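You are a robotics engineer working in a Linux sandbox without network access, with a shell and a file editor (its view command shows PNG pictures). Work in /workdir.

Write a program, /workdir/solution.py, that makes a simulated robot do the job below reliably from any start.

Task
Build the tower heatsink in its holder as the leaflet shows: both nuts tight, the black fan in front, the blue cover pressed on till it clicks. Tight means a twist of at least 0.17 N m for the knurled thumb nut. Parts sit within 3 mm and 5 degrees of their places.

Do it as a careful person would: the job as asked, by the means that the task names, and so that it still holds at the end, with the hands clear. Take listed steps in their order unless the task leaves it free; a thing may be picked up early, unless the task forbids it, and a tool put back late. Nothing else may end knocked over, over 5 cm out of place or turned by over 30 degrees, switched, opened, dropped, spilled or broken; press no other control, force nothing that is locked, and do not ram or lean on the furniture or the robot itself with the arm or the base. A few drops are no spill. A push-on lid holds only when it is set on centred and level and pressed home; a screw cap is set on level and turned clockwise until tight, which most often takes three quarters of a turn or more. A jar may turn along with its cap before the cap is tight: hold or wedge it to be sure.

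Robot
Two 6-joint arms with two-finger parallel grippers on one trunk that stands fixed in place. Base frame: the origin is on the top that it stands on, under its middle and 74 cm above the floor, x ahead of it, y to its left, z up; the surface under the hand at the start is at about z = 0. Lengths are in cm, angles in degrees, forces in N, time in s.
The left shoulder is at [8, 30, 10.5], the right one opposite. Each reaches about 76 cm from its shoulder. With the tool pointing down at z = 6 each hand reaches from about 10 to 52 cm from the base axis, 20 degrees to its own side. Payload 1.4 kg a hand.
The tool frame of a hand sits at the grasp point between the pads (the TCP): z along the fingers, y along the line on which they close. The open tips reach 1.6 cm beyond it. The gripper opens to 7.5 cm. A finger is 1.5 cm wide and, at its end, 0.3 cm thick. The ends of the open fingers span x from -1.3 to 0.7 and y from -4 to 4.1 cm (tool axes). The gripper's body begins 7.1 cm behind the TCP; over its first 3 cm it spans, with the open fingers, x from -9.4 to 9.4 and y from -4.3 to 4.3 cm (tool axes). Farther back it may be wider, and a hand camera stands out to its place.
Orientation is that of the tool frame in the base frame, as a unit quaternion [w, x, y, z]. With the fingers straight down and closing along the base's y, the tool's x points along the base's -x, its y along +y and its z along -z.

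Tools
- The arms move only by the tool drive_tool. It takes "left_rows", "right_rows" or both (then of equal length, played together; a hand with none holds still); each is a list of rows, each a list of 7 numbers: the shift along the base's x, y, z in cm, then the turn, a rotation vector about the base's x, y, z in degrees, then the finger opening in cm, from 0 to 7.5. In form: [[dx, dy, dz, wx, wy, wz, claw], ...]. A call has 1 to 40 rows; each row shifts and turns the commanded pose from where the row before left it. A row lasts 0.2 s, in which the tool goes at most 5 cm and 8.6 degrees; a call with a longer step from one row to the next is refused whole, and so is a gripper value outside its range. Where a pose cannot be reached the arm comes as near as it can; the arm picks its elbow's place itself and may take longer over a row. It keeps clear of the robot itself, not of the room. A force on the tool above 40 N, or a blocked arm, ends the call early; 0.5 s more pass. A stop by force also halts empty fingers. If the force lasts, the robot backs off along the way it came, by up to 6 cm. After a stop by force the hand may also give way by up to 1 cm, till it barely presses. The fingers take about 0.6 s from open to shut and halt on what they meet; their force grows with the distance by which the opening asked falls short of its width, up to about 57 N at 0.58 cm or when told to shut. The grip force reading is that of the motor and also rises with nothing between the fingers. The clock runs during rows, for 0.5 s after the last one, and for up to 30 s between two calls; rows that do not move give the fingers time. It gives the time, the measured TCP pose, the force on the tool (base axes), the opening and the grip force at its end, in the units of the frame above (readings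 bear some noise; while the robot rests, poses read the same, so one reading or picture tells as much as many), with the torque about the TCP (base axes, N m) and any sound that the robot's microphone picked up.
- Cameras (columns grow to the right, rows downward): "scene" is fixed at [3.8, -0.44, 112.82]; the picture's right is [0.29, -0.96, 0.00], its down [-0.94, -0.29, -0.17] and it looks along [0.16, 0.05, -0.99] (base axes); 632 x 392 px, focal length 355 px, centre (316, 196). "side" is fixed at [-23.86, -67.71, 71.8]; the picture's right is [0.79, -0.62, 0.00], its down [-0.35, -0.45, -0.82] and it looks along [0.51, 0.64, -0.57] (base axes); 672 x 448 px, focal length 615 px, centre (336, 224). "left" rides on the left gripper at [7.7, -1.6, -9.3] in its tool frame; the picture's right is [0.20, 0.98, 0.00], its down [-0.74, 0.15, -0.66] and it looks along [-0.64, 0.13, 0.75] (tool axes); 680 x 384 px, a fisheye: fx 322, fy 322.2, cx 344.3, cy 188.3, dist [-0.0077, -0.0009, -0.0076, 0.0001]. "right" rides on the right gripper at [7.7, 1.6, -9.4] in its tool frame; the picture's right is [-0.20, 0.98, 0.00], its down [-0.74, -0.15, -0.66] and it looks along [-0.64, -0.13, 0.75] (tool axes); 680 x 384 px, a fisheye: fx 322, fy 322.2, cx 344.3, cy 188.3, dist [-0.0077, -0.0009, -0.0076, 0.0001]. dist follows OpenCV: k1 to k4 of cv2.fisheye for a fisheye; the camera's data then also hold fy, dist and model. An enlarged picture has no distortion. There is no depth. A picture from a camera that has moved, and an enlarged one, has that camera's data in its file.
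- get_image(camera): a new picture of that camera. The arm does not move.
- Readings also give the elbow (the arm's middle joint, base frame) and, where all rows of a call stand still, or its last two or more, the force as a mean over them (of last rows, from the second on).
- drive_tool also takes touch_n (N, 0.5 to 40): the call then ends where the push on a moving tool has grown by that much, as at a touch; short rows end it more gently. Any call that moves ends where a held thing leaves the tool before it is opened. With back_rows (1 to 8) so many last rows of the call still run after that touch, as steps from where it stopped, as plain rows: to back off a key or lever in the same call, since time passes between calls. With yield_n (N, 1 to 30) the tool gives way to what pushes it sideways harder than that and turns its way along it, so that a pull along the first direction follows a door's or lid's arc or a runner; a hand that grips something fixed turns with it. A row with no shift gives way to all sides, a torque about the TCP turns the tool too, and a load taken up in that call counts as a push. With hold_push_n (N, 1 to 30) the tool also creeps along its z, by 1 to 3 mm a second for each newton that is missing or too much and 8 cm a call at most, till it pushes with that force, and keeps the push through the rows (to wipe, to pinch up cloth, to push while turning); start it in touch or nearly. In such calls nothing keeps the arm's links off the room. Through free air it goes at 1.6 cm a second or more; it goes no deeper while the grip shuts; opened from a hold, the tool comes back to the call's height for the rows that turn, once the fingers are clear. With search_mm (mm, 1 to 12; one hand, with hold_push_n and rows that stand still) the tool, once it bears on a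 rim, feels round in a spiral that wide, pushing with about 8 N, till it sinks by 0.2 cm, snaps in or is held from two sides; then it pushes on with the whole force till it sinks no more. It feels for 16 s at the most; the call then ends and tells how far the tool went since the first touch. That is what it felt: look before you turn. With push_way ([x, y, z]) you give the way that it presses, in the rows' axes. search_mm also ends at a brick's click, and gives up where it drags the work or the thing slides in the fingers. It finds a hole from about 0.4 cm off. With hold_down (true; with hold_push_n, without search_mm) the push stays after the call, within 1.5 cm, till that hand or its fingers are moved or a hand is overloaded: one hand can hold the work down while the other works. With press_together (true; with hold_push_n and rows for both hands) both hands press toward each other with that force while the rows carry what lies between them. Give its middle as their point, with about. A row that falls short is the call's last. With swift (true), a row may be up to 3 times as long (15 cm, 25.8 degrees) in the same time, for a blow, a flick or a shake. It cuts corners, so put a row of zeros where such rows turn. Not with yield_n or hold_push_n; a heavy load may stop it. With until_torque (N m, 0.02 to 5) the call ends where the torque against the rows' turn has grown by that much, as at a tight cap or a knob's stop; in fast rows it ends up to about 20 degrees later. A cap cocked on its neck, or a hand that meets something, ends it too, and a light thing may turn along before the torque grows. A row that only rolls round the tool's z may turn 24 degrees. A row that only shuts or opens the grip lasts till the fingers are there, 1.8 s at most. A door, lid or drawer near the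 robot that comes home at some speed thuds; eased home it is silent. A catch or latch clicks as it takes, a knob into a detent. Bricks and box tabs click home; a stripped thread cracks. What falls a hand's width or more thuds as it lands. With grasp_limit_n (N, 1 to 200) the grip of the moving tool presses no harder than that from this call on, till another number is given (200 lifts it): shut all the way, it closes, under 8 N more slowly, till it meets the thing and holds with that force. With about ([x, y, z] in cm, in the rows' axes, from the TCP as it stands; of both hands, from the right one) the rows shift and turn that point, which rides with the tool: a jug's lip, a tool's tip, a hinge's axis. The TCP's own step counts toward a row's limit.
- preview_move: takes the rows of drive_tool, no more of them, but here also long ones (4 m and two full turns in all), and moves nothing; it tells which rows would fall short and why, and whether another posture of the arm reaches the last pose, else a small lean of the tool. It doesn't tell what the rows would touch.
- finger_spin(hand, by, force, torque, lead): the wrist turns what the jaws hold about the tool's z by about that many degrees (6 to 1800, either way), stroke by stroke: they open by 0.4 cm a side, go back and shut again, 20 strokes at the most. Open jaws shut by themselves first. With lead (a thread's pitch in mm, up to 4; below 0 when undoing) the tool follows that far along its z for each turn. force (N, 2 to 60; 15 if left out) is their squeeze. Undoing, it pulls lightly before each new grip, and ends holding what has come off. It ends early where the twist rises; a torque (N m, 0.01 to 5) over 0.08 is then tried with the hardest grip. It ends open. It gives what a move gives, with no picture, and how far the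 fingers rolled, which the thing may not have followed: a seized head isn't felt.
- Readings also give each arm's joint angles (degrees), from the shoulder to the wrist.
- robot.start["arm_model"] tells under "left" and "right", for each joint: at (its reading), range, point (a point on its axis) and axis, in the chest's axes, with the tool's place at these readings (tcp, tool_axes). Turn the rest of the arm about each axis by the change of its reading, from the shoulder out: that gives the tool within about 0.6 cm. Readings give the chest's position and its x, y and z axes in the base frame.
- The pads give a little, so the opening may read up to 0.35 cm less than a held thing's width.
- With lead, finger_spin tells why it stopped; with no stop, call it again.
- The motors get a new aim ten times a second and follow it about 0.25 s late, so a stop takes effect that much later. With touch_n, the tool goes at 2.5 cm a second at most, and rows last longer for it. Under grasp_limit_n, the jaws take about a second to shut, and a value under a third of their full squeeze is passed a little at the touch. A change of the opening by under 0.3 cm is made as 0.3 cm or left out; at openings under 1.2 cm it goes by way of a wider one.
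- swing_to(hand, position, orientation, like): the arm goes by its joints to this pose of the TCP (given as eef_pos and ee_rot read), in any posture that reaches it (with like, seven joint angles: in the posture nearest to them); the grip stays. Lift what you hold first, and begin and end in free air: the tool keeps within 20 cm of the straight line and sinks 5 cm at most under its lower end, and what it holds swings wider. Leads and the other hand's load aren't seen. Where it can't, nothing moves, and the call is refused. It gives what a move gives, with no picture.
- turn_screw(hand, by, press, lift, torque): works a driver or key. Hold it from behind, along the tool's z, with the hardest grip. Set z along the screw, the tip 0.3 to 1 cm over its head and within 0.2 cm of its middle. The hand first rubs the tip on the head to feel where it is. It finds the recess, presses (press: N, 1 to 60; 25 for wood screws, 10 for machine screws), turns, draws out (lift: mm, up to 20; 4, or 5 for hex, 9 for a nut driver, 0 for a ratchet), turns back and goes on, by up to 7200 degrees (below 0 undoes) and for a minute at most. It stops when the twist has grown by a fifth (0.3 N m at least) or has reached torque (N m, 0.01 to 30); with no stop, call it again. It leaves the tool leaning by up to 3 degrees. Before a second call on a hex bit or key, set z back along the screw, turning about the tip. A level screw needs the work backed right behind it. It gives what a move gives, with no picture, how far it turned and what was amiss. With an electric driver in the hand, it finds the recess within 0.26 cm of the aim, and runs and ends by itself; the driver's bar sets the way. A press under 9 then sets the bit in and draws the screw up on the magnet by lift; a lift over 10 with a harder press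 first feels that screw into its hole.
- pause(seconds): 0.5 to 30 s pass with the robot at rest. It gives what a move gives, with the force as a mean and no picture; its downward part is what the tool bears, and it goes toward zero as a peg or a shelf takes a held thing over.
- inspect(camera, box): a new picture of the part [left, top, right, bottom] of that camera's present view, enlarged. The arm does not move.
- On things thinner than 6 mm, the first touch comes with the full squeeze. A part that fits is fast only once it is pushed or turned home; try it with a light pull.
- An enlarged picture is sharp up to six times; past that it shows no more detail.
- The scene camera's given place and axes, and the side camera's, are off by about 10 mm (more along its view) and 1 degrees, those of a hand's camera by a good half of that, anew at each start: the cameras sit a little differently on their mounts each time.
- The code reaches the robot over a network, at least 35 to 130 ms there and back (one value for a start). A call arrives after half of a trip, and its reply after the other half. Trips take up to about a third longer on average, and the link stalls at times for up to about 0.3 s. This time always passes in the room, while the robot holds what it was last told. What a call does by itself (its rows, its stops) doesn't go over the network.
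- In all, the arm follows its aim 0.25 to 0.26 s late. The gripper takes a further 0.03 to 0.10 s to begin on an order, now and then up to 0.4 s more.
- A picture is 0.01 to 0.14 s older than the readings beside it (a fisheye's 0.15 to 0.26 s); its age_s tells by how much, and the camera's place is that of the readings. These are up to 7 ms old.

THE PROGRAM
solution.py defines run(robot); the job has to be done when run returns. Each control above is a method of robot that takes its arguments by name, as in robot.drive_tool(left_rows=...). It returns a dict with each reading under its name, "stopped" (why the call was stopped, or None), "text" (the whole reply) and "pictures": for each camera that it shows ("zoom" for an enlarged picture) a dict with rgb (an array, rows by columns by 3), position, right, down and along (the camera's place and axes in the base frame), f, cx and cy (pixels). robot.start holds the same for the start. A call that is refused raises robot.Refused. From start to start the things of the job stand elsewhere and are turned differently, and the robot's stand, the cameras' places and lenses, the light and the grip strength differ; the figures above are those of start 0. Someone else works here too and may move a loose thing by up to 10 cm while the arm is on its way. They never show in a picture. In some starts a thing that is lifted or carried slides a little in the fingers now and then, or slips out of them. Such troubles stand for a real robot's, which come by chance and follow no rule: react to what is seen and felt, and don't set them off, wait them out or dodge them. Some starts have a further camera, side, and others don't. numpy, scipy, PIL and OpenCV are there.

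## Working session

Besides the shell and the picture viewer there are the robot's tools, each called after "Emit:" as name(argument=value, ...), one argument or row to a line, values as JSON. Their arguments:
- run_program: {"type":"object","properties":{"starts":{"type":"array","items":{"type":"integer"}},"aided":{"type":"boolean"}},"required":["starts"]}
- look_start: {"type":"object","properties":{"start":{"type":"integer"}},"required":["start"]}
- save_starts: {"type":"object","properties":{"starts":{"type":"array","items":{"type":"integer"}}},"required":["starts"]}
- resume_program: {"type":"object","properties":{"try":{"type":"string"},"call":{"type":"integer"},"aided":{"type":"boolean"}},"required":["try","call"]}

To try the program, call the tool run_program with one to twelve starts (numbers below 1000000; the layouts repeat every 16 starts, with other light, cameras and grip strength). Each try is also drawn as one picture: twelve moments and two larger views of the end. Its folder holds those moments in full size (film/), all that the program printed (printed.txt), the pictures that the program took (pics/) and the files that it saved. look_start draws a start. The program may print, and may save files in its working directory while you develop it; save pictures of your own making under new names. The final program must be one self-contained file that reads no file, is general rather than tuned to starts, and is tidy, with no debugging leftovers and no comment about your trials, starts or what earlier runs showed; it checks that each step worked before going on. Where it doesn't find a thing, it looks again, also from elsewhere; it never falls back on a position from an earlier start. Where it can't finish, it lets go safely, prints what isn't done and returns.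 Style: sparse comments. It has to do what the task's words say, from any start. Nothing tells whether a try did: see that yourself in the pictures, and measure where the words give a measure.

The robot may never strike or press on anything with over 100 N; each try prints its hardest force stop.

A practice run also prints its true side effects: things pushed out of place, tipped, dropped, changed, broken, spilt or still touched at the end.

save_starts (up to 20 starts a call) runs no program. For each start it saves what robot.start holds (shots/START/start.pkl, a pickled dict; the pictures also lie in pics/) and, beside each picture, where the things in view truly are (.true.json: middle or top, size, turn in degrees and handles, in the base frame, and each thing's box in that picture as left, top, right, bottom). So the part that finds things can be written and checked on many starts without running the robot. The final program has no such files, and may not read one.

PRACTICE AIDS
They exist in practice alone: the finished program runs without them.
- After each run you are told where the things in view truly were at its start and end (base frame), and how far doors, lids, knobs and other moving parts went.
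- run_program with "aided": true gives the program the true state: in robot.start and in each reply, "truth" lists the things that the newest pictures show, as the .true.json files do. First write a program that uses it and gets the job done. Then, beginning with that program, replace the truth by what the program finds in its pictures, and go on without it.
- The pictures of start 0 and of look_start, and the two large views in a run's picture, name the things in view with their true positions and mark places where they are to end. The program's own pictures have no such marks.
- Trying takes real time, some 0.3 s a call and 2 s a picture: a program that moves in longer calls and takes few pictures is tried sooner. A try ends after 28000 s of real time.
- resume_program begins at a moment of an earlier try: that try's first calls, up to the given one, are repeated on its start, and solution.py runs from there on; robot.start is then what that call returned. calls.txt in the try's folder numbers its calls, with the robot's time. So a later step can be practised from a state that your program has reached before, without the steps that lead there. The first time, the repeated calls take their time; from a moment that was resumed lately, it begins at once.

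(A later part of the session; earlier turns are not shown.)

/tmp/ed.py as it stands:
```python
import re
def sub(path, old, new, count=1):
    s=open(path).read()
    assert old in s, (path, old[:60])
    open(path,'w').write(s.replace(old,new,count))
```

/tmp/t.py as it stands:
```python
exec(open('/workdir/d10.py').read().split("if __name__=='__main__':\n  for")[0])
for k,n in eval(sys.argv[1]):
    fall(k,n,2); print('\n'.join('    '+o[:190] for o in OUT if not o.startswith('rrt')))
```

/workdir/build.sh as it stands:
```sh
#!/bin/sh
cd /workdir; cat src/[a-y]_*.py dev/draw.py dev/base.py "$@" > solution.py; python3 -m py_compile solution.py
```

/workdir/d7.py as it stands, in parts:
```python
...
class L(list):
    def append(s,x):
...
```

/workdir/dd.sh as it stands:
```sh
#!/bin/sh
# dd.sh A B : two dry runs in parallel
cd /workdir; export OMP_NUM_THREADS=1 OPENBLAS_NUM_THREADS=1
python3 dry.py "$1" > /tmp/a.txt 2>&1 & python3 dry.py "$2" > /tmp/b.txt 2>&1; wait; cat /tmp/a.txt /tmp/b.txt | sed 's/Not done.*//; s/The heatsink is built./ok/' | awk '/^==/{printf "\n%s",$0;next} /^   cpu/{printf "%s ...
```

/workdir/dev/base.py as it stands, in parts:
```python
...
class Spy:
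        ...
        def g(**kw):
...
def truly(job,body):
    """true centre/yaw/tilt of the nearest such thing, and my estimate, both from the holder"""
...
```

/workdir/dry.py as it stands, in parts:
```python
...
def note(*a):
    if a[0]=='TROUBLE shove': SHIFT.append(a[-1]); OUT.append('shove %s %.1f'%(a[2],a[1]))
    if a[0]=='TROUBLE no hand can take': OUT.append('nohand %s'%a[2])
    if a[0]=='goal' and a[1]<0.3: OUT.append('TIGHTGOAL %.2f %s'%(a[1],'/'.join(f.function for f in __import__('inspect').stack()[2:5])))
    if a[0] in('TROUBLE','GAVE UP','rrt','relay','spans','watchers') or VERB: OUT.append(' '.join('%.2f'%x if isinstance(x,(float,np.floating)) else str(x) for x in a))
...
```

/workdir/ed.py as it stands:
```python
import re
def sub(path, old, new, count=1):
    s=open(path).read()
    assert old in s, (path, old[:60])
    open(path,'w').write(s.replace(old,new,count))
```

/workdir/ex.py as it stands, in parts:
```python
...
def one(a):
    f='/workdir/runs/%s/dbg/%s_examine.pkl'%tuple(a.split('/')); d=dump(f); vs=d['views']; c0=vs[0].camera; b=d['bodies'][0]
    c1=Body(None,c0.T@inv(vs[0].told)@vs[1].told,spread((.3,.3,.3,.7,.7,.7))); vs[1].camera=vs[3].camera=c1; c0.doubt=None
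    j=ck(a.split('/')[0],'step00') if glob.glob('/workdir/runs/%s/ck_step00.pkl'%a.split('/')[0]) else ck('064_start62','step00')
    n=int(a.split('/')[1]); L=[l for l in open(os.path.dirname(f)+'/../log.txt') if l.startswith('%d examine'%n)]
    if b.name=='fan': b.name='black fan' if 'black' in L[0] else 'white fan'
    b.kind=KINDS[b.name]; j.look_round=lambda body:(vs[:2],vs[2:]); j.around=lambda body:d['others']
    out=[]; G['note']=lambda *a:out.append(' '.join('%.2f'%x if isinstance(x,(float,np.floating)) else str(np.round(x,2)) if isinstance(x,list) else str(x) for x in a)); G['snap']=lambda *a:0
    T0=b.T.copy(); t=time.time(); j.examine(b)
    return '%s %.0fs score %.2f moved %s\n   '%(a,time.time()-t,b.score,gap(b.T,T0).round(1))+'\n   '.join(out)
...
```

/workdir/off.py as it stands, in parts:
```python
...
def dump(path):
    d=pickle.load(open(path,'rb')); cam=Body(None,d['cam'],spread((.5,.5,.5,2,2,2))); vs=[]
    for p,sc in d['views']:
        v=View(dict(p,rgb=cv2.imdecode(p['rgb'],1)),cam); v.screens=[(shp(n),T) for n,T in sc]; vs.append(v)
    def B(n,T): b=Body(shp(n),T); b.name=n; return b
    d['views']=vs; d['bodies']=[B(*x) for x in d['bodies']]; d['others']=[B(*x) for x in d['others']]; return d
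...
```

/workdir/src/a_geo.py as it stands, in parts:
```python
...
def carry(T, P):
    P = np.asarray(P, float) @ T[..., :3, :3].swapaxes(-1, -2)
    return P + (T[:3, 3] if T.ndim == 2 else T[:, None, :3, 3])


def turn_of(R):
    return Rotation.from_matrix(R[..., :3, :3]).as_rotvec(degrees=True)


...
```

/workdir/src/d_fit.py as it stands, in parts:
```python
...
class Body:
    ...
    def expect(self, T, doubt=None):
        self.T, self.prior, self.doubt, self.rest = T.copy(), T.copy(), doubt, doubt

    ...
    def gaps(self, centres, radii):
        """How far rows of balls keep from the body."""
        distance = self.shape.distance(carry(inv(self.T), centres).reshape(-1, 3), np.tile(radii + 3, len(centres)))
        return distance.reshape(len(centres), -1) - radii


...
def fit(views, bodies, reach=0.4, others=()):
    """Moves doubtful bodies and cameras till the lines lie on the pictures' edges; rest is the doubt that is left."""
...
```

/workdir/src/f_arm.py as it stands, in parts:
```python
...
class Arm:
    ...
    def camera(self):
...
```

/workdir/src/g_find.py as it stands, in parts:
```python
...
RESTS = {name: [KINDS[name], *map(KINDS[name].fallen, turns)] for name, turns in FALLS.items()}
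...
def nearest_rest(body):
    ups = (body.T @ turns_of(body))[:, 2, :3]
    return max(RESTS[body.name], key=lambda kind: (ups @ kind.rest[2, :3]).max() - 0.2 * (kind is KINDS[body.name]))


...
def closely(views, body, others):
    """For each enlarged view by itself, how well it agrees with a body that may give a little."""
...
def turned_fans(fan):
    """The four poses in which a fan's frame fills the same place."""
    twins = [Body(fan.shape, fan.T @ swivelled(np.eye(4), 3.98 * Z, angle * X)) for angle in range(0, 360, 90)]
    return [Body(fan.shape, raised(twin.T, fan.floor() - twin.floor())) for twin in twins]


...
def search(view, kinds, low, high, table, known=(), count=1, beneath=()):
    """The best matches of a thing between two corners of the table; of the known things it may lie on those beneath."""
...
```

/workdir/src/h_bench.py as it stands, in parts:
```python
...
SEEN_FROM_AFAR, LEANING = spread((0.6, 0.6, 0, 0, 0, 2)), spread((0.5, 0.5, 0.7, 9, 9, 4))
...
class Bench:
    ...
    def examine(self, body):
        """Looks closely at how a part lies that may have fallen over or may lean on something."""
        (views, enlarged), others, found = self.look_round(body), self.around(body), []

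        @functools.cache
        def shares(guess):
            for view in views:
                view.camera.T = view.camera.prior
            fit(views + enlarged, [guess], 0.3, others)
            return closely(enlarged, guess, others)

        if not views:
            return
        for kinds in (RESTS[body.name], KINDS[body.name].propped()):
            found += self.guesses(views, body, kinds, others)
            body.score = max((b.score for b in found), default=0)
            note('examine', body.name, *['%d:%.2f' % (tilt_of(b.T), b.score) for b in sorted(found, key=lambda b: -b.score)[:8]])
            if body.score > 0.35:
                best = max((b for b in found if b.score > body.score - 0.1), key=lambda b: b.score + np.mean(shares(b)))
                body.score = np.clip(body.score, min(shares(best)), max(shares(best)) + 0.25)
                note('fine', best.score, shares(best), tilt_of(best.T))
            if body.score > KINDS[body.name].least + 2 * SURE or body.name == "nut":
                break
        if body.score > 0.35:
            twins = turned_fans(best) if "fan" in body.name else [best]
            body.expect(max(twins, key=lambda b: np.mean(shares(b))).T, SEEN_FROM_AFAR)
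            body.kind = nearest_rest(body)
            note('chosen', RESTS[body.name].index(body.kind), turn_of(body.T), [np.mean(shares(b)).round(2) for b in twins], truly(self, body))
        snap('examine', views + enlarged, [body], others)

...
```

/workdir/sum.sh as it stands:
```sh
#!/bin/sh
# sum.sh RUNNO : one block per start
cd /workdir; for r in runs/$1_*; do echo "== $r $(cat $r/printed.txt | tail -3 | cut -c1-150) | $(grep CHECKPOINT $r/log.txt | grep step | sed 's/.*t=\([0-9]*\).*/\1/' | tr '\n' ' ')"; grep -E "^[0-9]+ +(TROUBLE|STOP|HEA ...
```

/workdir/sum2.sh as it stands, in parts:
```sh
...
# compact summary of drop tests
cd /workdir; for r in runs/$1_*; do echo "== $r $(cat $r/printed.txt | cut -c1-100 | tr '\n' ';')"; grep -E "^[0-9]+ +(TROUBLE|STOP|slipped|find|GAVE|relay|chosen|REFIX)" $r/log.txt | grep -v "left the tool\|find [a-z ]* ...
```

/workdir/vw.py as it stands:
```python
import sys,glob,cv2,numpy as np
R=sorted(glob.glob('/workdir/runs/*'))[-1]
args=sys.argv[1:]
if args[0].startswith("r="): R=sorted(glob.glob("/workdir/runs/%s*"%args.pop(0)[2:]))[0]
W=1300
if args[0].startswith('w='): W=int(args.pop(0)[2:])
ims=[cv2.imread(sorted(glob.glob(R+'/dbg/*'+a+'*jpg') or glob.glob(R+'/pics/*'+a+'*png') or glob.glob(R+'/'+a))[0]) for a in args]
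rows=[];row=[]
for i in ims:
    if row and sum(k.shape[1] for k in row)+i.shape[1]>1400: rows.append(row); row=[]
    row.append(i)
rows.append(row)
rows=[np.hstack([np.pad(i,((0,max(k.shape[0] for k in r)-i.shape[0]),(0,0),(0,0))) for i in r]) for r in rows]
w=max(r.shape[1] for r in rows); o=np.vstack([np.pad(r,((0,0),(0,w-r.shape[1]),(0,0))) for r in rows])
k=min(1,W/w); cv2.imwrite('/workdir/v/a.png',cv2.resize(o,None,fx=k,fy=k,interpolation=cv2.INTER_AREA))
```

```bash
cd /workdir && for a in 067_start5/62 067_start8/249 067_start8/363 067_start8/427 067_start8/829 067_start10/552 067_start14/1031; do r=${a%/*}; n=${a#*/}; echo "== $a"; grep -E "^$n (examine|fine|chosen)" runs/$r/log.txt | sed 's/np.float64//g; s/\(\.[0-9][0-9]\)[0-9]*/\1/g' | cut -c1-170; done; OMP_NUM_THREADS=1 python3 ex.py 067_start5/0062 067_start8/0249 067_start8/0363 067_start8/0829 067_start14/1031 067_start10/0552 | cut -c1-150
```

```text
== 067_start5/62
62 examine pack 89:0.43 89:0.40 89:0.39 89:0.38 89:0.36 90:0.32 0:0.32 23:0.28
62 fine 0.38 [(0.75), (0.19)] 89.48
62 examine pack 89:0.43 89:0.40 89:0.39 89:0.38 66:0.37 89:0.36 44:0.35 44:0.35
62 fine 0.38 [(0.75), (0.19)] 89.48
62 chosen 1 [ 25.51 108.85 107.49] [(0.48)] TRUE [ -4. -22.   1.] yaw 0.0 tilt 0 | mine [13.44 28.99  4.97] 54.5 89.5
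== 067_start8/249
249 examine nut 90:0.42 90:0.41 172:0.34 179:0.31 180:0.30 180:0.30 179:0.30 8:0.29
249 fine 0.42 [(0.27), (0.27)] 90.00
249 chosen 1 [ 66.5  -73.45 -73.45] [(0.28)] TRUE [-11.7  11.8   0.7] yaw -65.0 tilt 0 | mine [-7.08  0.27  1.79] -5.1 90.0
== 067_start8/363
363 examine nut 89:0.45 90:0.45 91:0.41 179:0.39 91:0.39 179:0.39 179:0.39 179:0.39
363 fine 0.41 [(0.62), (0.29)] 93.58
363 chosen 1 [ 70.72 -73.21 -67.87] [(0.46)] TRUE [-11.3   9.    1. ] yaw -179.0 tilt 90 | mine [-7.1  -0.19  2.6 ] 0.1 93.6
== 067_start8/427
427 examine nut 0:0.86 3:0.81 179:0.69 179:0.69 180:0.69 179:0.69 179:0.69 179:0.69
427 fine 0.86 [(0.56), (0.59)] 0.00
427 chosen 0 [-0. -0.  0.] [(0.58)] TRUE [-20.6  11.8   0.7] yaw 174.0 tilt 0 | mine [-20.87  11.78   0.63] -89.5 0.0
== 067_start8/829
829 examine white fan 90:0.21 90:0.20 90:0.20 90:0.20 90:0.20 90:0.19 90:0.19 89:0.18
829 examine white fan 68:0.40 70:0.38 68:0.37 71:0.36 68:0.33 61:0.31 91:0.30 74:0.27
829 fine 0.36 [(0.27), (0.21)] 71.21
829 chosen 1 [-117.41  -30.45  -70.57] [(0.25), (0.27), (0.29), (0.26)] TRUE [  7.3 -17.8   4.2] yaw -85.0 tilt 0 | mine [ 33.22 -34.58   3.39] -18.1 108.8
== 067_start10/552
552 examine white fan 0:0.78 0:0.75 179:0.74 179:0.71 0:0.55 179:0.41 0:0.39 0:0.30
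552 fine 0.78 [(0.68), (0.71)] 0.00
552 chosen 0 [  -0.     -0.   -120.27] [(0.7), (0.41), (0.6), (0.39)] TRUE [-18.5   7.4   4.2] yaw 150.0 tilt 0 | mine [-18.58   7.55   4.13] -30.4 0.0
== 067_start14/1031
1031 examine black fan 90:0.58 89:0.58 89:0.55 89:0.55 90:0.54 90:0.54 89:0.41 89:0.41
1031 fine 0.55 [(0.46), (0.59)] 90.00
1031 examine black fan 90:0.58 90:0.58 89:0.55 89:0.55 90:0.54 90:0.54 90:0.52 90:0.49
1031 fine 0.55 [(0.46), (0.59)] 90.00
1031 chosen 1 [-18.51 -88.61 -18.51] [(0.53), (0.26), (0.47), (0.25)] TRUE [-20.9   9.3   1.8] yaw -113.0 tilt 90 | mine [-20.96   9.36   1.82] 66.9 90.0
067_start5/0062 20s score 0.44 moved [  1.8  -1.1  -1.8 -40.6 -67.9  -0.7]
   examine pack 87:0.38 89:0.37 89:0.36 89:0.35 89:0.29 89:0.24 89:0.24 89:0.24
   fine 0.38 [0.79 0.13] 89.46
   examine pack 78:0.44 89:0.38 89:0.37 89:0.36 89:0.35 115:0.32 66:0.32 89:0.29
   fine 0.38 [0.79 0.13] 89.46
   chosen 2 [-41.56  83.84  51.12] [0.46] 
067_start8/0249 5s score 0.32 moved [0. 0. 0. 0. 0. 0.]
   examine nut 90:0.32 179:0.32 179:0.32 179:0.31 179:0.31 179:0.31 179:0.31 179:0.31
067_start8/0363 3s score 0.22 moved [0. 0. 0. 0. 0. 0.]
   examine nut 90:0.22 89:0.22 7:0.20 91:0.19 89:0.13 89:0.12 89:0.10 90:0.09
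067_start8/0829 27s score 0.36 moved [ 1.2  0.1 -0.7  0.5  1.3  1. ]
   examine white fan 90:0.28 89:0.28 89:0.26 89:0.22 90:0.22 89:0.21 89:0.20 90:0.19
   examine white fan 71:0.36 90:0.34 67:0.30 90:0.28 89:0.28 68:0.28 74:0.28 89:0.27
   fine 0.36 [0.26 0.28] 70.77
   chosen 1 [-117.17  -30.41  -68.61] [0.27 0.22 0.27 0.26] 
067_start14/1031 61s score 0.48 moved [  -7.3    3.2    0.1   -0.    -0.1 -180. ]
   examine black fan 89:0.48 89:0.47 89:0.45 89:0.45 89:0.44 89:0.42 89:0.36 89:0.36
   fine 0.42 [0.43 0.5 ] 90.00
   examine black fan 90:0.48 90:0.47 89:0.45 89:0.45 89:0.44 89:0.42 83:0.39 89:0.36
   fine 0.42 [0.43 0.5 ] 90.00
   chosen 1 [114.3  -23.79 114.29] [0.46 0.2  0.42 0.21] 
067_start10/0552 17s score 0.75 moved [   0.     0.     8.3  -90.5 -155.     0.2]
   examine white fan 2:0.75 177:0.65 179:0.60 0:0.57 179:0.36 0:0.34 89:0.24 89:0.22
   fine 0.75 [0.68 0.71] 0.53
   chosen 3 [  89.47 -155.77   -0.6 ] [0.53 0.37 0.53 0.3 ] 
```

```bash
cd /workdir && head -5 vt.py; cp src/h_bench.py /tmp/h_new.py; cp old/src_067/h_bench.py src/h_bench.py; ./build.sh dev/t.py; OMP_NUM_THREADS=1 python3 ex.py 067_start14/1031 067_start10/0552 | cut -c1-150; cp /tmp/h_new.py src/h_bench.py; ./build.sh dev/t.py; python3 - <<'E'
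exec(open('/workdir/off.py').read())
for f in ('067_start14/dbg/1031','067_start10/dbg/0552'):
    d=dump('/workdir/runs/%s_examine.pkl'%f); g=d['bodies'][0]; skin=carry(g.T,g.shape.skin)[None]
    print([(b.name,(b.gaps(skin,np.zeros(skin.shape[1]))<-.08).mean().round(2)) for b in d['others']])
E
```

```text
import glob,sys,time
from tools import *
for f in sorted(glob.glob('/workdir/src/[a-y]_*.py')): exec(compile(open(f).read(),f,'exec'))
np.set_printoptions(precision=2,suppress=True,linewidth=200)
exec(open('/workdir/dev/draw.py').read())
067_start14/1031 61s score 0.48 moved [  -7.3    3.2    0.1   -0.    -0.1 -180. ]
   examine black fan 89:0.48 89:0.47 89:0.45 89:0.45 89:0.44 89:0.42 89:0.36 89:0.36
   fine 0.42 [0.43 0.5 ] 90.00
   examine black fan 90:0.48 90:0.47 89:0.45 89:0.45 89:0.44 89:0.42 83:0.39 89:0.36
   fine 0.42 [0.43 0.5 ] 90.00
   chosen 1 [114.3  -23.79 114.29] [0.46 0.2  0.42 0.21] 
067_start10/0552 17s score 0.75 moved [   0.     0.     8.3  -90.5 -155.     0.2]
   examine white fan 2:0.75 177:0.65 179:0.60 0:0.57 179:0.36 0:0.34 89:0.24 89:0.22
   fine 0.75 [0.68 0.71] 0.53
   chosen 3 [  89.47 -155.77   -0.6 ] [0.53 0.37 0.53 0.3 ] 
[('holder', np.float64(0.0)), ('base', np.float64(0.0)), ('pipe', np.float64(0.0)), ('pipe', np.float64(0.0)), ('pipe', np.float64(0.0)), ('bar', np.float64(0.0)), ('nut', np.float64(0.0)), ('pack', np.float64(0.0)), ('pack', np.float64(0.0)), ('pack', np.float64(0.0)), ('pack', np.float64(0.0))]
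[('holder', np.float64(0.0)), ('base', np.float64(0.0)), ('pipe', np.float64(0.0)), ('pipe', np.float64(0.0)), ('pipe', np.float64(0.0)), ('bar', np.float64(0.0)), ('nut', np.float64(0.0)), ('pack', np.float64(0.0)), ('pack', np.float64(0.0)), ('pack', np.float64(0.0))]
```

```bash
cd /workdir && python3 - <<'E'
exec(open('/workdir/ed.py').read())
sub('src/h_bench.py','''            for view in views:
                view.camera.T = view.camera.prior
            fit(views + enlarged, [guess], 0.3, others)
''','''            for view in views:
                view.camera.T = view.camera.prior
            fit(views, [guess], 0.5, others)
            fit(views + enlarged, [guess], 0.3, others)
''')
E
./build.sh dev/t.py; OMP_NUM_THREADS=1 python3 ex.py 067_start14/1031 067_start10/0552 067_start5/0584 067_start8/1181 067_start12/0545 067_start5/0850| grep -v "examine" | cut -c1-150; grep -h "^\(584\|850\) chosen" runs/067_start5/log.txt | sed 's/np.float64//g' | cut -c1-100
```

```text
067_start14/1031 71s score 0.48 moved [ 0.   0.   0.  -0.   0.   0.1]
   fine 0.45 [0.47 0.6 ] 90.00
   fine 0.45 [0.47 0.6 ] 90.00
   chosen 1 [-18.46 -88.62 -18.46] [0.53 0.2  0.37 0.2 ] 
067_start10/0552 18s score 0.75 moved [-0.2 -0.1  0.1 -0.9  1.3  0.2]
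   fine 0.75 [0.68 0.71] 1.56
   chosen 0 [  -1.87   -0.22 -120.04] [0.7  0.44 0.6  0.37] 
067_start5/0584 74s score 0.53 moved [-0.  -0.  -0.   0.2 -0.   0. ]
   fine 0.53 [0.64 0.39] 89.84
   fine 0.53 [0.64 0.39] 89.84
   chosen 1 [ 49.61 -79.9   49.42] [0.5  0.31 0.68 0.29] 
067_start8/1181 96s score 0.53 moved [ 0.   0.   0.1 -0.3 -0.  -0.1]
   fine 0.53 [0.52 0.63] 89.83
   fine 0.53 [0.52 0.63] 89.83
   chosen 1 [ 23.94 -87.53  24.48] [0.57 0.27 0.5  0.28] 
067_start12/0545 58s score 0.56 moved [ 0.  -0.  -0.3  0.7 -0.4 -0.1]
   fine 0.56 [0.5 0.4] 0.80
   fine 0.56 [0.5 0.4] 0.80
   chosen 0 [  0.84   0.03 -60.04] [0.45 0.25 0.41 0.27] 
067_start5/0850 35s score 0.56 moved [ 0.  -0.  -0.2  0.7 -0.5 -0.5]
   fine 0.55 [0.37 0.45] 0.86
   fine 0.55 [0.37 0.45] 0.86
   chosen 0 [ 0.43 -0.8  59.27] [0.41 0.19 0.37 0.2 ] 
584 chosen 1 [ 49.49 -79.79  49.49] [(0.67), (0.31), (0.61), (0.34)] TRUE [-18.   -9.4   1.8] yaw -2
850 chosen 0 [-0.   -0.   59.75] [(0.41), (0.19), (0.35), (0.2)] TRUE [-20.5  10.3   4.2] yaw -31.0 
```

```bash
cd /workdir && python3 - <<'E'
exec(open('/workdir/ed.py').read())
sub('src/h_bench.py','''        @functools.cache
        def shares(guess):
            for view in views:
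                view.camera.T = view.camera.prior
            fit(views, [guess], 0.5, others)
            fit(views + enlarged, [guess], 0.3, others)
            return closely(enlarged, guess, others)
''','''        def refined(guess):
            for view in views:
                view.camera.T = view.camera.prior
            fit(views, [guess], 0.5, others)
            fit(views + enlarged, [guess], 0.3, others)
            return guess

        @functools.cache
        def shares(guess):
            return closely(enlarged, refined(guess), others)
''')
sub('src/h_bench.py','''            twins = turned_fans(best) if "fan" in body.name else [best]
            body.expect(max(twins, key=lambda b: np.mean(shares(b))).T, SEEN_FROM_AFAR)
            body.kind = nearest_rest(body)
            note('chosen', RESTS[body.name].index(body.kind), turn_of(body.T), [np.mean(shares(b)).round(2) for b in twins], truly(self, body))
''','''            if "fan" in body.name:
                note('twins', [np.round(closely(enlarged, b, others), 2) for b in turned_fans(refined(best))]) if 'TWINS' in globals() else 0
                best = max(turned_fans(refined(best)), key=lambda b: np.mean(closely(enlarged, b, others)))
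            body.expect(best.T, SEEN_FROM_AFAR)
            body.kind = nearest_rest(body)
            note('chosen', RESTS[body.name].index(body.kind), turn_of(body.T), [np.round(body.score, 2)], truly(self, body))
''')
E
sed -i "s/out=\[\]; G\['note'\]/out=[]; G['TWINS']=1; G['note']/" ex.py; ./build.sh dev/t.py; OMP_NUM_THREADS=1 timeout 570 python3 ex.py 067_start14/1031 067_start10/0552 067_start5/0584 067_start8/1181 067_start12/0545 067_start5/0850 067_start5/0657 067_start8/0685 067_start8/0778 067_start12/0477 067_start14/0924 067_start8/1267 067_start8/0887 067_start8/0907| grep -v "examine\|fine\|chosen" | tr -d '\n' | sed 's/067_/\n/g; s/  */ /g' | cut -c1-190
```

```text
start14/1031 74s score 0.48 moved [ 0. 0. 0. -0. 0. 0.1] twins [[0.47 0.32] [0.27 0.12] [0.43 0.31] [0.26 0.13]]
start10/0552 23s score 0.75 moved [-0.2 -0.1 0.1 -0.9 1.2 0.2] twins [[0.68 0.71] [0.46 0.33] [0.57 0.63] [0.33 0.39]]
start5/0584 81s score 0.53 moved [-0. -0. -0. 0.1 -0.1 0. ] twins [[0.64 0.37] [0.4 0.19] [0.68 0.69] [0.39 0.19]]
start8/1181 102s score 0.53 moved [ 0. 0. 0.1 -0.3 0. -0.1] twins [[0.52 0.63] [0.26 0.28] [0.49 0.51] [0.3 0.26]]
start12/0545 57s score 0.56 moved [ 0. -0. -0.3 0.7 -0.4 -0.1] twins [[0.5 0.4 ] [0.36 0.18] [0.45 0.37] [0.38 0.18]]
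start5/0850 39s score 0.56 moved [ 0. -0. -0.2 0.7 -0.5 -0.5] twins [[0.37 0.45] [0.17 0.23] [0.32 0.41] [0.17 0.23]]
start5/0657 75s score 0.66 moved [ 0. -0. -0. -0. 0. -0.1] twins [[0.63 0.57] [0.34 0.3 ] [0.72 0.63] [0.34 0.24]]
start8/0685 70s score 0.67 moved [-0. 0. -0. -0.1 0.2 -0. ] twins [[0.73 0.65] [0.36 0.31] [0.65 0.56] [0.33 0.32]]
start8/0778 25s score 0.65 moved [ 2. 3.2 4.2 74.8 -45.1 2.7] twins [[0.45 0.31] [0.4 0.18] [0.55 0.38] [0.56 0.22]]
start12/0477 80s score 0.57 moved [-0. 0. -0.1 -1. 0.9 0.2] twins [[0.57 0.46] [0.28 0.26] [0.47 0.41] [0.28 0.25]]
start14/0924 75s score 0.61 moved [ 0. 0. -0. -0. 0. -0.] twins [[0.54 0.45] [0.42 0.38] [0.51 0.41] [0.45 0.39]]
start8/1267 58s score 0.59 moved [-0. 0. 0.2 -0. 0.2 -0.3] twins [[0.49 0.39] [0.37 0.11] [0.44 0.25] [0.39 0.12]]
start8/0887 64s score 0.67 moved [ 0. -0. -0. -0. -0. 0.] twins [[0.75 0.67] [0.3 0.28] [0.64 0.58] [0.29 0.28]]
start8/0907 76s score 0.65 moved [-0. 0. 0. 0. 0. 0.] twins [[0.76 0.65] [0.29 0.29] [0.63 0.57] [0.29 0.26]]
```

```bash
cd /workdir && grep -E "^778 " runs/067_start8/log.txt | sed 's/np.float64//g; s/\(\.[0-9][0-9]\)[0-9]*/\1/g' | cut -c1-200; OMP_NUM_THREADS=1 python3 ex.py 067_start8/0778 | cut -c1-200; python3 vw.py r=067_start8 w=1200 0778_examine
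```

```text
778 examine white fan 0:0.67 179:0.64 0:0.64 179:0.53 179:0.40 0:0.39 89:0.23 90:0.22
778 fine 0.67 [(0.53), (0.57)] 0.00
778 examine white fan 0:0.67 179:0.64 0:0.64 0:0.57 179:0.53 179:0.40 22:0.39 0:0.39
778 fine 0.67 [(0.53), (0.57)] 0.00
778 chosen 0 [  0.    -0.   150.66] [(0.55), (0.32), (0.5), (0.4)] TRUE [-23.6  11.6   4.2] yaw 61.0 tilt 0 | mine [-23.34  11.74   4.13] 61.2 0.0
067_start8/0778 27s score 0.65 moved [  2.    3.2   4.2  74.8 -45.1   2.7]
   examine white fan 0:0.65 0:0.50 176:0.48 179:0.47 180:0.41 179:0.40 179:0.35 0:0.32
   fine 0.65 [0.55 0.57] 0.45
   examine white fan 0:0.65 0:0.50 176:0.48 179:0.47 92:0.41 22:0.41 180:0.41 179:0.40
   fine 0.65 [0.55 0.57] 0.45
   twins [[0.45 0.31]
 [0.4  0.18]
 [0.55 0.38]
 [0.56 0.22]]
   chosen 2 [ -31.84 -108.29  115.2 ] [0.65] 
```

View /workdir/v/a.png

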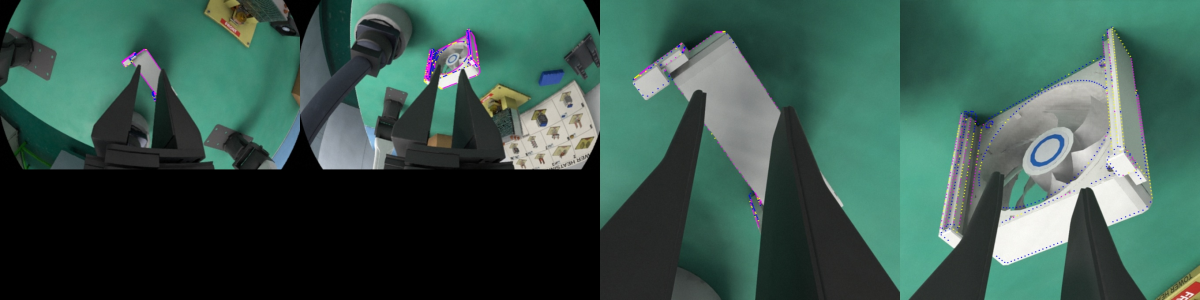

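```bash
cd /workdir && cp /tmp/h_new.py src/h_bench.py && python3 - <<'E'
exec(open('/workdir/ed.py').read())
sub('src/h_bench.py','''            for view in views:
                view.camera.T = view.camera.prior
            fit(views + enlarged, [guess], 0.3, others)
''','''            for view in views:
                view.camera.T = view.camera.prior
            fit(views, [guess], 0.5, others)
            fit(views + enlarged, [guess], 0.3, others)
''')
E
./build.sh dev/t.py; OMP_NUM_THREADS=1 timeout 570 python3 ex.py 067_start8/0778 067_start5/0657 067_start8/0685  067_start12/0477 067_start14/0924 067_start8/1267 067_start8/0887 067_start8/0907 067_start8/1020 067_start10/0682 067_start14/0581 067_start14/0673 067_start14/0788 067_start5/0731 | grep -v "examine\|fine" | tr -d '\n' | sed 's/067_/\n/g; s/  */ /g' | cut -c1-190
```

```text
start8/0778 26s score 0.65 moved [ 0. -0. 0.2 -0.4 -0.2 1.4] chosen 0 [ -0.44 0.43 152.08] [0.56 0.31 0.5 0.4 ] 
start5/0657 64s score 0.66 moved [ 0. -0. -0. -0. 0. -0.1] chosen 1 [ -6.73 -89.82 -6.73] [0.6 0.33 0.68 0.28] 
start8/0685 62s score 0.67 moved [-0. 0. -0. -0.1 0.2 -0. ] chosen 1 [ 85.72 -65.3 79.35] [0.69 0.33 0.61 0.32] 
start12/0477 71s score 0.57 moved [-0. 0. -0.1 -1. 0.9 0.2] chosen 1 [ 28.98 -92.34 33.85] [0.52 0.27 0.44 0.27] 
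start14/0924 69s score 0.61 moved [ 0. 0. -0. -0. 0. -0.] chosen 2 [-7.18 89.79 7.18] [0.5 0.4 0.46 0.42] 
start8/1267 55s score 0.59 moved [-0. 0. 0.2 -0. 0.2 -0.3] chosen 0 [ 0.04 0.17 30.13] [0.41 0.24 0.39 0.25] 
start8/0887 62s score 0.67 moved [ 0. -0. -0. -0. -0. 0.] chosen 1 [ 77.5 -61.34 68.91] [0.71 0.27 0.61 0.27] 
start8/0907 74s score 0.65 moved [-0. 0. 0. 0. 0. 0.] chosen 1 [ 77.76 -61.28 68.93] [0.71 0.29 0.6 0.27] 
start8/1020 9s score 0.74 moved [-0. -0. 0.1 -0.2 0.3 0.1] chosen 0 [ 0.26 0.39 149.51] [0.68 0.36 0.59 0.32] 
start10/0682 25s score 0.64 moved [-0.2 -0.2 0.1 0.4 0.4 -0.1] chosen 1 [-41.8 -82.23 -42.05] [0.38 0.2 0.33 0.22] 
start14/0581 24s score 0.71 moved [ 0. -0. 0.1 0. -0. 0. ] chosen 1 [110.73 -29.2 110.74] [0.71 0.33 0.61 0.35] 
start14/0673 29s score 0.71 moved [ 0. 0. -0. 0.4 -0. 0.1] chosen 0 [ 0.06 0.55 -179.47] [0.62 0.21 0.57 0.23] 
start14/0788 62s score 0.57 moved [-0. 0. 0. -0. 0. 0.] chosen 1 [110.42 -29.56 110.42] [0.51 0.24 0.48 0.26] 
start5/0731 33s score 0.75 moved [ 0. 0. -0. -0. -0. -0.1] chosen 1 [112.27 -26.9 112.27] [0.76 0.34 0.65 0.36] 
```

```bash
cd /workdir && PAT='TROUBLE|GAVE|TIGHT|LIMIT|Error' ./dd.sh "[0,1]" "[2,3]" | grep -v "rrt\|fan f2/line/lower 0.15" | cut -c1-250 | tail -20; ./build.sh dev/t.py; cat dev/t.py | head
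```

```text
== 0 ok   cpu 51 rows 3279 relays ['bar', 'pack', 'white', 'cover'] spans [64, 56]
     TIGHTGOAL 0.28 hover/put/set_pipe
     TIGHT pack f2/travel/swing -0.26 [('wall', -0.26, -9)]
     TIGHT pack f2/line/<genexpr> -0.26 [('wall', -0.26, -9)]
     TIGHT pack f2/line/pick -0.26 [('wall', -0.26, -9)]
     TIGHT pack f2/travel/swing 0.01 [('wall', 0.01, -85)]
== 1 ok   cpu 50 rows 3231 relays ['base', 'bar', 'black', 'pack', 'white'] spans [52, 56]
     TIGHTGOAL 0.28 hover/put/set_pipe
     TIGHT pack f2/travel/swing -0.90 [('wall', -0.9, -9)]
     TIGHT pack f2/line/<genexpr> -0.90 [('wall', -0.9, -9)]
     TIGHT pack f2/line/pick -0.90 [('wall', -0.9, -9)]
     TIGHT pack f2/travel/swing -0.62 [('wall', -0.62, -85)]
== 2 ok   cpu 52 rows 3473 relays ['bar', 'pack', 'pack', 'white', 'cover'] spans [68, 68]
     TIGHTGOAL 0.28 hover/put/set_pipe
== 3 ok   cpu 42 rows 3136 relays ['bar', 'black', 'cover'] spans [54, 56]
     TIGHTGOAL 0.28 hover/put/set_pipe
```

Emit:
run_program(
  starts=[66,67,68,69,70,71],
)

```text
start 66: the program ran to its end; ended at 1601 s after 749 calls; force stops 0; side effects: none; picture: runs/070_start66/film.png
truly, at the start (base frame, cm): copper base block middle [25.8, 27.1, 1.6], turned 16.0 degrees; looped heat pipe middle [35.6, 23.5, 7.0], turned -90.0 degrees; looped heat pipe middle [39.4, 23.5, 7.0], turned -90.0 degrees; looped heat pipe middle [43.4, 23.5, 7.0], turned -90.0 degrees; clamp bar middle [49.4, 33.8, 0.9], turned 85.0 degrees; fin pack middle [17.7, -40.2, 1.0], turned -158.0 degrees; fin pack middle [9.2, 0.9, 1.0], turned 80.0 degrees; fin pack middle [41.0, -26.6, 1.0], turned 94.0 degrees; fin pack middle [9.8, -15.2, 1.0], turned 89.0 degrees; slide-on fan middle [30.0, -25.1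, 4.2], turned 26.0 degrees; slide-on fan middle [33.2, -35.7, 4.2], turned -74.0 degrees; knurled thumb nut middle [15.4, 9.2, 0.7], turned -71.0 degrees; knurled thumb nut middle [19.0, -0.8, 0.7], turned -61.0 degrees; top cover middle [38.4, 8.2, 0.7], turned -92.0 degrees; carton middle [43.0, 48.5, 4.5], turned 0.0 degrees; carton middle [43.0, -54.5, 4.5], turned 0.0 degrees
truly, at the end (base frame, cm): copper base block middle [32.0, -5.5, 2.4], turned -91.0 degrees; looped heat pipe middle [33.5, -5.5, 7.6], turned -90.0 degrees; looped heat pipe middle [32.0, -5.5, 7.6], turned -90.0 degrees; looped heat pipe middle [30.5, -5.5, 7.6], turned -90.0 degrees; clamp bar middle [32.0, -5.5, 3.1], turned -91.0 degrees; fin pack middle [32.0, -5.5, 11.8], turned -90.0 degrees; fin pack middle [32.0, -5.5, 7.8], turned 90.0 degrees; fin pack middle [32.0, -5.5, 5.8], turned 90.0 degrees; fin pack middle [32.0, -5.5, 9.8], turned 90.0 degrees; slide-on fan middle [28.7, -5.5, 8.9], turned -90.0 degrees; slide-on fan middle [35.3, -5.6, 8.9], turned 90.0 degrees; knurled thumb nut middle [36.2, -5.6, 3.7], turned -71.0 degrees; knurled thumb nut middle [27.8, -5.4, 3.7], turned -45.0 degrees; top cover middle [32.0, -5.5, 13.5], turned -90.0 degrees; carton middle [43.0, -54.5, 4.5], turned 0.0 degrees; carton middle [43.0, 48.5, 4.5], turned 0.0 degrees
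The heatsink is built.

start 67: the program ran to its end; ended at 1773 s after 904 calls; force stops 0; side effects: none; picture: runs/070_start67/film.png
truly, at the start (base frame, cm): copper base block middle [28.2, 19.4, 1.6], turned 58.0 degrees; looped heat pipe middle [40.6, 18.5, 7.0], turned -90.0 degrees; looped heat pipe middle [44.4, 18.5, 7.0], turned -90.0 degrees; looped heat pipe middle [48.4, 18.5, 7.0], turned -90.0 degrees; clamp bar middle [60.1, 26.3, 0.9], turned -110.0 degrees; fin pack middle [18.6, -14.3, 1.0], turned 95.0 degrees; fin pack middle [23.1, -40.1, 1.0], turned -98.0 degrees; fin pack middle [16.2, -1.3, 1.0], turned -49.0 degrees; fin pack middle [36.5, -43.7, 1.0], turned -40.0 degrees; slide-on fan middle [35.1, -26.2, 4.2], turned -116.0 degrees; slide-on fan middle [44.8, -31.8, 4.2], turned -128.0 degrees; knurled thumb nut middle [25.6, -1.1, 0.7], turned -63.0 degrees; knurled thumb nut middle [33.5, 6.2, 0.7], turned -114.0 degrees; top cover middle [45.5, 1.7, 0.7], turned -105.0 degrees; carton middle [48.0, 43.5, 4.5], turned 0.0 degrees; tower heatsink leaflet middle [62.2, -10.5, 13.3], turned -91.0 degrees
truly, at the end (base frame, cm): copper base block middle [37.0, -10.5, 2.4], turned -91.0 degrees; looped heat pipe middle [38.5, -10.5, 7.6], turned -90.0 degrees; looped heat pipe middle [37.0, -10.5, 7.6], turned -90.0 degrees; looped heat pipe middle [35.5, -10.5, 7.6], turned -90.0 degrees; clamp bar middle [37.0, -10.5, 3.1], turned -91.0 degrees; fin pack middle [37.0, -10.5, 5.8], turned 90.0 degrees; fin pack middle [37.0, -10.5, 9.8], turned 90.0 degrees; fin pack middle [37.1, -10.5, 7.8], turned -90.0 degrees; fin pack middle [37.1, -10.5, 11.8], turned 90.0 degrees; slide-on fan middle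 [33.7, -10.5, 8.9], turned -90.0 degrees; slide-on fan middle [40.4, -10.6, 8.9], turned 90.0 degrees; knurled thumb nut middle [32.8, -10.4, 3.7], turned -65.0 degrees; knurled thumb nut middle [41.2, -10.5, 3.7], turned 179.0 degrees; top cover middle [37.0, -10.5, 13.5], turned 90.0 degrees; carton middle [48.0, -59.5, 4.5], turned 0.0 degrees
The heatsink is built.

start 68: the program ran to its end; ended at 1733 s after 888 calls; force stops 0; side effects: none; picture: runs/070_start68/film.png
truly, at the start (base frame, cm): copper base block middle [10.8, -5.9, 1.6], turned 22.0 degrees; looped heat pipe middle [40.6, 18.5, 7.0], turned -90.0 degrees; looped heat pipe middle [44.4, 18.5, 7.0], turned -90.0 degrees; looped heat pipe middle [48.4, 18.5, 7.0], turned -90.0 degrees; clamp bar middle [30.4, 15.5, 0.9], turned 66.0 degrees; fin pack middle [21.8, -10.2, 1.0], turned 40.0 degrees; fin pack middle [25.6, -24.5, 1.0], turned -152.0 degrees; fin pack middle [41.7, -44.2, 1.0], turned 30.0 degrees; fin pack middle [60.5, -41.9, 1.0], turned 159.0 degrees; slide-on fan middle [44.2, -26.0, 4.2], turned -62.0 degrees; slide-on fan middle [35.3, -26.9, 4.2], turned -95.0 degrees; knurled thumb nut middle [30.8, 1.3, 0.7], turned -63.0 degrees; knurled thumb nut middle [25.0, 3.2, 0.7], turned 169.0 degrees; top cover middle [43.5, 6.6, 0.7], turned -63.0 degrees; carton middle [48.0, 43.5, 4.5], turned 0.0 degrees; carton middle [48.0, -59.5, 4.5], turned 0.0 degrees
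truly, at the end (base frame, cm): copper base block middle [37.0, -10.5, 2.4], turned 89.0 degrees; looped heat pipe middle [38.5, -10.5, 7.6], turned -90.0 degrees; clamp bar middle [37.0, -10.5, 3.1], turned -92.0 degrees; fin pack middle [37.0, -10.5, 5.8], turned 90.0 degrees; fin pack middle [37.0, -10.5, 7.8], turned -90.0 degrees; fin pack middle [37.1, -10.5, 9.8], turned 90.0 degrees; fin pack middle [37.1, -10.5, 11.8], turned -90.0 degrees; slide-on fan middle [33.7, -10.5, 8.9], turned -90.0 degrees; slide-on fan middle [40.4, -10.5, 8.9], turned 90.0 degrees; knurled thumb nut middle [32.8, -10.4, 3.7], turned -90.0 degrees; knurled thumb nut middle [41.2, -10.6, 3.7], turned 164.0 degrees; top cover middle [37.0, -10.5, 13.5], turned -90.0 degrees; carton middle [48.0, 43.5, 4.5], turned 0.0 degrees
The heatsink is built.

start 69: the program ran to its end; ended at 1657 s after 793 calls; force stops 0; side effects: none; picture: runs/070_start69/film.png
truly, at the start (base frame, cm): copper base block middle [28.4, 21.2, 1.6], turned 15.0 degrees; looped heat pipe middle [40.6, 18.5, 7.0], turned -90.0 degrees; looped heat pipe middle [44.4, 18.5, 7.0], turned -90.0 degrees; looped heat pipe middle [48.4, 18.5, 7.0], turned -90.0 degrees; clamp bar middle [16.1, 10.1, 0.9], turned 136.0 degrees; fin pack middle [33.0, -32.5, 1.0], turned 0.0 degrees; fin pack middle [20.6, -37.5, 1.0], turned 14.0 degrees; fin pack middle [62.2, -35.4, 1.0], turned -54.0 degrees; fin pack middle [35.9, -42.5, 1.0], turned 137.0 degrees; slide-on fan middle [46.7, -15.3, 4.2], turned 67.0 degrees; slide-on fan middle [47.1, -36.1, 4.2], turned -93.0 degrees; knurled thumb nut middle [24.4, 3.7, 0.7], turned -83.0 degrees; knurled thumb nut middle [29.3, 5.9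, 0.7], turned -110.0 degrees; top cover middle [40.1, 5.9, 0.7], turned 33.0 degrees; carton middle [48.0, 43.5, 4.5], turned 0.0 degrees; carton middle [48.0, -59.5, 4.5], turned 0.0 degrees
truly, at the end (base frame, cm): copper base block middle [37.0, -10.5, 2.4], turned -91.0 degrees; looped heat pipe middle [38.5, -10.5, 7.6], turned -90.0 degrees; looped heat pipe middle [37.0, -10.5, 7.6], turned -90.0 degrees; looped heat pipe middle [35.5, -10.5, 7.6], turned -90.0 degrees; clamp bar middle [37.0, -10.5, 3.1], turned -91.0 degrees; fin pack middle [37.0, -10.5, 5.8], turned 90.0 degrees; fin pack middle [37.0, -10.5, 7.8], turned 90.0 degrees; fin pack middle [37.0, -10.5, 11.8], turned 90.0 degrees; fin pack middle [37.1, -10.5, 9.8], turned -90.0 degrees; slide-on fan middle [33.7, -10.5, 8.9], turned -90.0 degrees; slide-on fan middle [40.4, -10.5, 8.9], turned 90.0 degrees; knurled thumb nut middle [41.2, -10.6, 3.7], turned -84.0 degrees; knurled thumb nut middle [32.8, -10.4, 3.7], turned 66.0 degrees; top cover middle [37.0, -10.5, 13.5], turned 90.0 degrees
The heatsink is built.

start 70: the program ran to its end; ended at 1686 s after 773 calls; force stops 0; side effects: none; picture: runs/070_start70/film.png
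truly, at the start (base frame, cm): copper base block middle [24.9, -4.5, 1.6], turned -156.0 degrees; looped heat pipe middle [40.6, 18.5, 7.0], turned -90.0 degrees; looped heat pipe middle [44.4, 18.5, 7.0], turned -90.0 degrees; looped heat pipe middle [48.4, 18.5, 7.0], turned -90.0 degrees; clamp bar middle [26.7, 15.5, 0.9], turned -97.0 degrees; fin pack middle [20.5, -32.8, 1.0], turned -55.0 degrees; fin pack middle [23.7, -46.7, 1.0], turned -26.0 degrees; fin pack middle [18.7, -16.4, 1.0], turned -144.0 degrees; fin pack middle [39.2, -41.4, 1.0], turned 161.0 degrees; slide-on fan middle [45.5, -24.5, 4.2], turned -117.0 degrees; slide-on fan middle [53.4, -37.2, 4.2], turned 88.0 degrees; knurled thumb nut middle [23.9, 4.3, 0.7], turned -84.0 degrees; knurled thumb nut middle [36.3, 7.2, 0.7], turned -71.0 degrees; top cover middle [47.9, -1.2, 0.7], turned -81.0 degrees; carton middle [48.0, 43.5, 4.5], turned 0.0 degrees; tower heatsink leaflet middle [63.0, -8.1, 13.3], turned -90.0 degrees
truly, at the end (base frame, cm): copper base block middle [37.0, -10.5, 2.4], turned 89.0 degrees; looped heat pipe middle [38.5, -10.5, 7.6], turned -90.0 degrees; looped heat pipe middle [37.0, -10.5, 7.6], turned -90.0 degrees; looped heat pipe middle [35.5, -10.5, 7.6], turned -90.0 degrees; clamp bar middle [37.1, -10.5, 3.1], turned 89.0 degrees; fin pack middle [37.0, -10.5, 7.8], turned 90.0 degrees; fin pack middle [37.0, -10.5, 11.8], turned 90.0 degrees; fin pack middle [37.0, -10.5, 5.8], turned -90.0 degrees; fin pack middle [37.0, -10.5, 9.8], turned -90.0 degrees; slide-on fan middle [33.7, -10.5, 8.9], turned -90.0 degrees; slide-on fan middle [40.3, -10.5, 8.9], turned 90.0 degrees; knurled thumb nut middle [41.2, -10.6, 3.7], turned -74.0 degrees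; knurled thumb nut middle [32.8, -10.4, 3.7], turned -112.0 degrees; top cover middle [37.0, -10.5, 13.5], turned -90.0 degrees; carton middle [48.0, -59.5, 4.5], turned 0.0 degrees
The heatsink is built.

start 71: the program ran to its end; ended at 1798 s after 779 calls; force stops 0; side effects: none; picture: runs/070_start71/film.png
truly, at the start (base frame, cm): copper base block middle [15.3, -6.5, 1.6], turned 46.0 degrees; looped heat pipe middle [40.6, 18.5, 7.0], turned -90.0 degrees; looped heat pipe middle [44.4, 18.5, 7.0], turned -90.0 degrees; looped heat pipe middle [48.4, 18.5, 7.0], turned -90.0 degrees; clamp bar middle [31.9, 27.8, 0.9], turned 112.0 degrees; fin pack middle [58.9, -37.7, 1.0], turned 169.0 degrees; fin pack middle [32.6, -41.4, 1.0], turned -38.0 degrees; fin pack middle [22.1, -23.6, 1.0], turned 21.0 degrees; fin pack middle [17.2, -35.1, 1.0], turned 82.0 degrees; slide-on fan middle [43.8, -24.1, 4.2], turned -97.0 degrees; slide-on fan middle [43.1, -40.8, 4.2], turned -111.0 degrees; knurled thumb nut middle [25.9, -0.1, 0.7], turned -176.0 degrees; knurled thumb nut middle [34.1, 7.7, 0.7], turned 137.0 degrees; top cover middle [46.0, 6.2, 0.7], turned -80.0 degrees; carton middle [48.0, 43.5, 4.5], turned 0.0 degrees; carton middle [48.0, -59.5, 4.5], turned 0.0 degrees
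truly, at the end (base frame, cm): copper base block middle [37.0, -10.5, 2.4], turned 89.0 degrees; looped heat pipe middle [38.5, -10.5, 7.6], turned -90.0 degrees; looped heat pipe middle [37.0, -10.5, 7.6], turned -90.0 degrees; looped heat pipe middle [35.5, -10.5, 7.6], turned -90.0 degrees; clamp bar middle [37.0, -10.5, 3.1], turned -91.0 degrees; fin pack middle [37.0, -10.5, 11.8], turned -90.0 degrees; fin pack middle [37.0, -10.5, 7.8], turned 90.0 degrees; fin pack middle [37.0, -10.5, 5.8], turned 90.0 degrees; fin pack middle [37.0, -10.5, 9.8], turned -90.0 degrees; slide-on fan middle [33.6, -10.5, 8.9], turned -90.0 degrees; slide-on fan middle [40.3, -10.5, 8.9], turned 90.0 degrees; knurled thumb nut middle [32.8, -10.5, 3.7], turned 176.0 degrees; knurled thumb nut middle [41.2, -10.6, 3.7], turned -18.0 degrees; top cover middle [37.0, -10.5, 13.5], turned -90.0 degrees; carton middle [48.0, 43.5, 4.5], turned 0.0 degrees; carton middle [48.0, -59.5, 4.5], turned 0.0 degrees
The heatsink is built.
```

```bash
cd /workdir && ./sum.sh 070; for r in runs/070_*; do echo $r $(grep tighten $r/log.txt | awk '{print $1,$3,$0}' | python3 -c "
import sys,re
L=[l for l in sys.stdin]
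out=[]
for k,l in enumerate(L):
    if k+1==len(L) or int(L[k+1].split()[0])-int(l.split()[0])>12: out.append('turned %s M %s idle %s'%(l.split()[1],re.search(r'\[(.*?)\]',l).group(1).split()[2],l.split(']')[1].split()[0]))
print(out)"); done
```

```text
== runs/070_start66 The heatsink is built. | 99 151 195 237 277 382 714 1040 1088 1172 1262 1310 1388 1492 1578 1595 
541 SLID;707 SLID;747 HEARD snap;

== runs/070_start67 The heatsink is built. | 81 139 188 236 287 376 733 1299 1347 1385 1434 1483 1584 1649 1742 1767 
209 SLID;212 SLID;471 TROUBLE the nut slipped out of the fingers;473 slipped at [ 40.66 -11.2 3.45];490 find nut ((.51), ([ 29.92, -11.34]));496 find nut;504 find nut ((.84), ([ 46.93, -14.13]));873 SLID;902 HEARD snap;

== runs/070_start68 The heatsink is built. | 87 146 190 233 277 365 880 1192 1272 1339 1411 1455 1519 1618 1705 1727 
88 SLID;115 SLID;144 SLID;220 SLID;289 TROUBLE the nut doesn't go in;858 SLID;886 HEARD snap;

== runs/070_start69 The heatsink is built. | 174 224 268 317 358 504 861 1194 1238 1288 1335 1383 1521 1583 1634 1652 
49 find nut ((.87), ([25.69, 2.59]));63 find nut ((.85), ([30.58, 4.79]));791 HEARD snap;

== runs/070_start70 The heatsink is built. | 118 194 242 281 327 395 716 1046 1140 1203 1246 1289 1533 1604 1657 1680 
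49 find white fan ((.72), ([ 53.45, -37.58]));158 SLID;603 HEARD thud;603 STOP (right hand): the held thing left the tool; the commanded pos;603 TROUBLE the white fan slipped out of the fingers;605 slipped at [ 36.37 -38.71 14.59];612 find white fan ((.64), ([ 39.5 , -23.84]));771 HEARD snap;

== runs/070_start71 The heatsink is built. | 390 435 476 516 564 659 969 1317 1391 1438 1514 1568 1660 1724 1774 1792 
49 find pack ((.50), ([46.64, 11.04]));56 find pack;64 find pack ((.50), ([46.63, 11.04]));70 find pack (.0, ([ 45.6, -25.3]));77 find pack (.0, ([50.1, 57.8]));87 find pack ((.70), ([ 51.97, -28.22]));93 find pack;95 find pack ((.86), ([ 18.38, -36.34]));777 HEARD snap;

runs/070_start66 ['turned 2240.00 M 0.31 idle 0.03', 'turned 2240.00 M 0.47 idle 0.04']
runs/070_start67 ['turned 2304.00 M 0.4 idle 0.03', 'turned 1792.00 M 0.05 idle 0.02', 'turned 2296.00 M 0.34 idle 0.02']
runs/070_start68 ['turned 2350.00 M 0.33 idle 0.02', 'turned 2184.00 M 0.36 idle 0.03']
runs/070_start69 ['turned 2400.00 M 0.33 idle 0.03', 'turned 2112.00 M 0.33 idle 0.04']
runs/070_start70 ['turned 2240.00 M 0.31 idle 0.03', 'turned 2160.00 M 0.41 idle 0.03']
runs/070_start71 ['turned 2204.00 M 0.34 idle 0.04', 'turned 2240.00 M 0.32 idle 0.03']
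```

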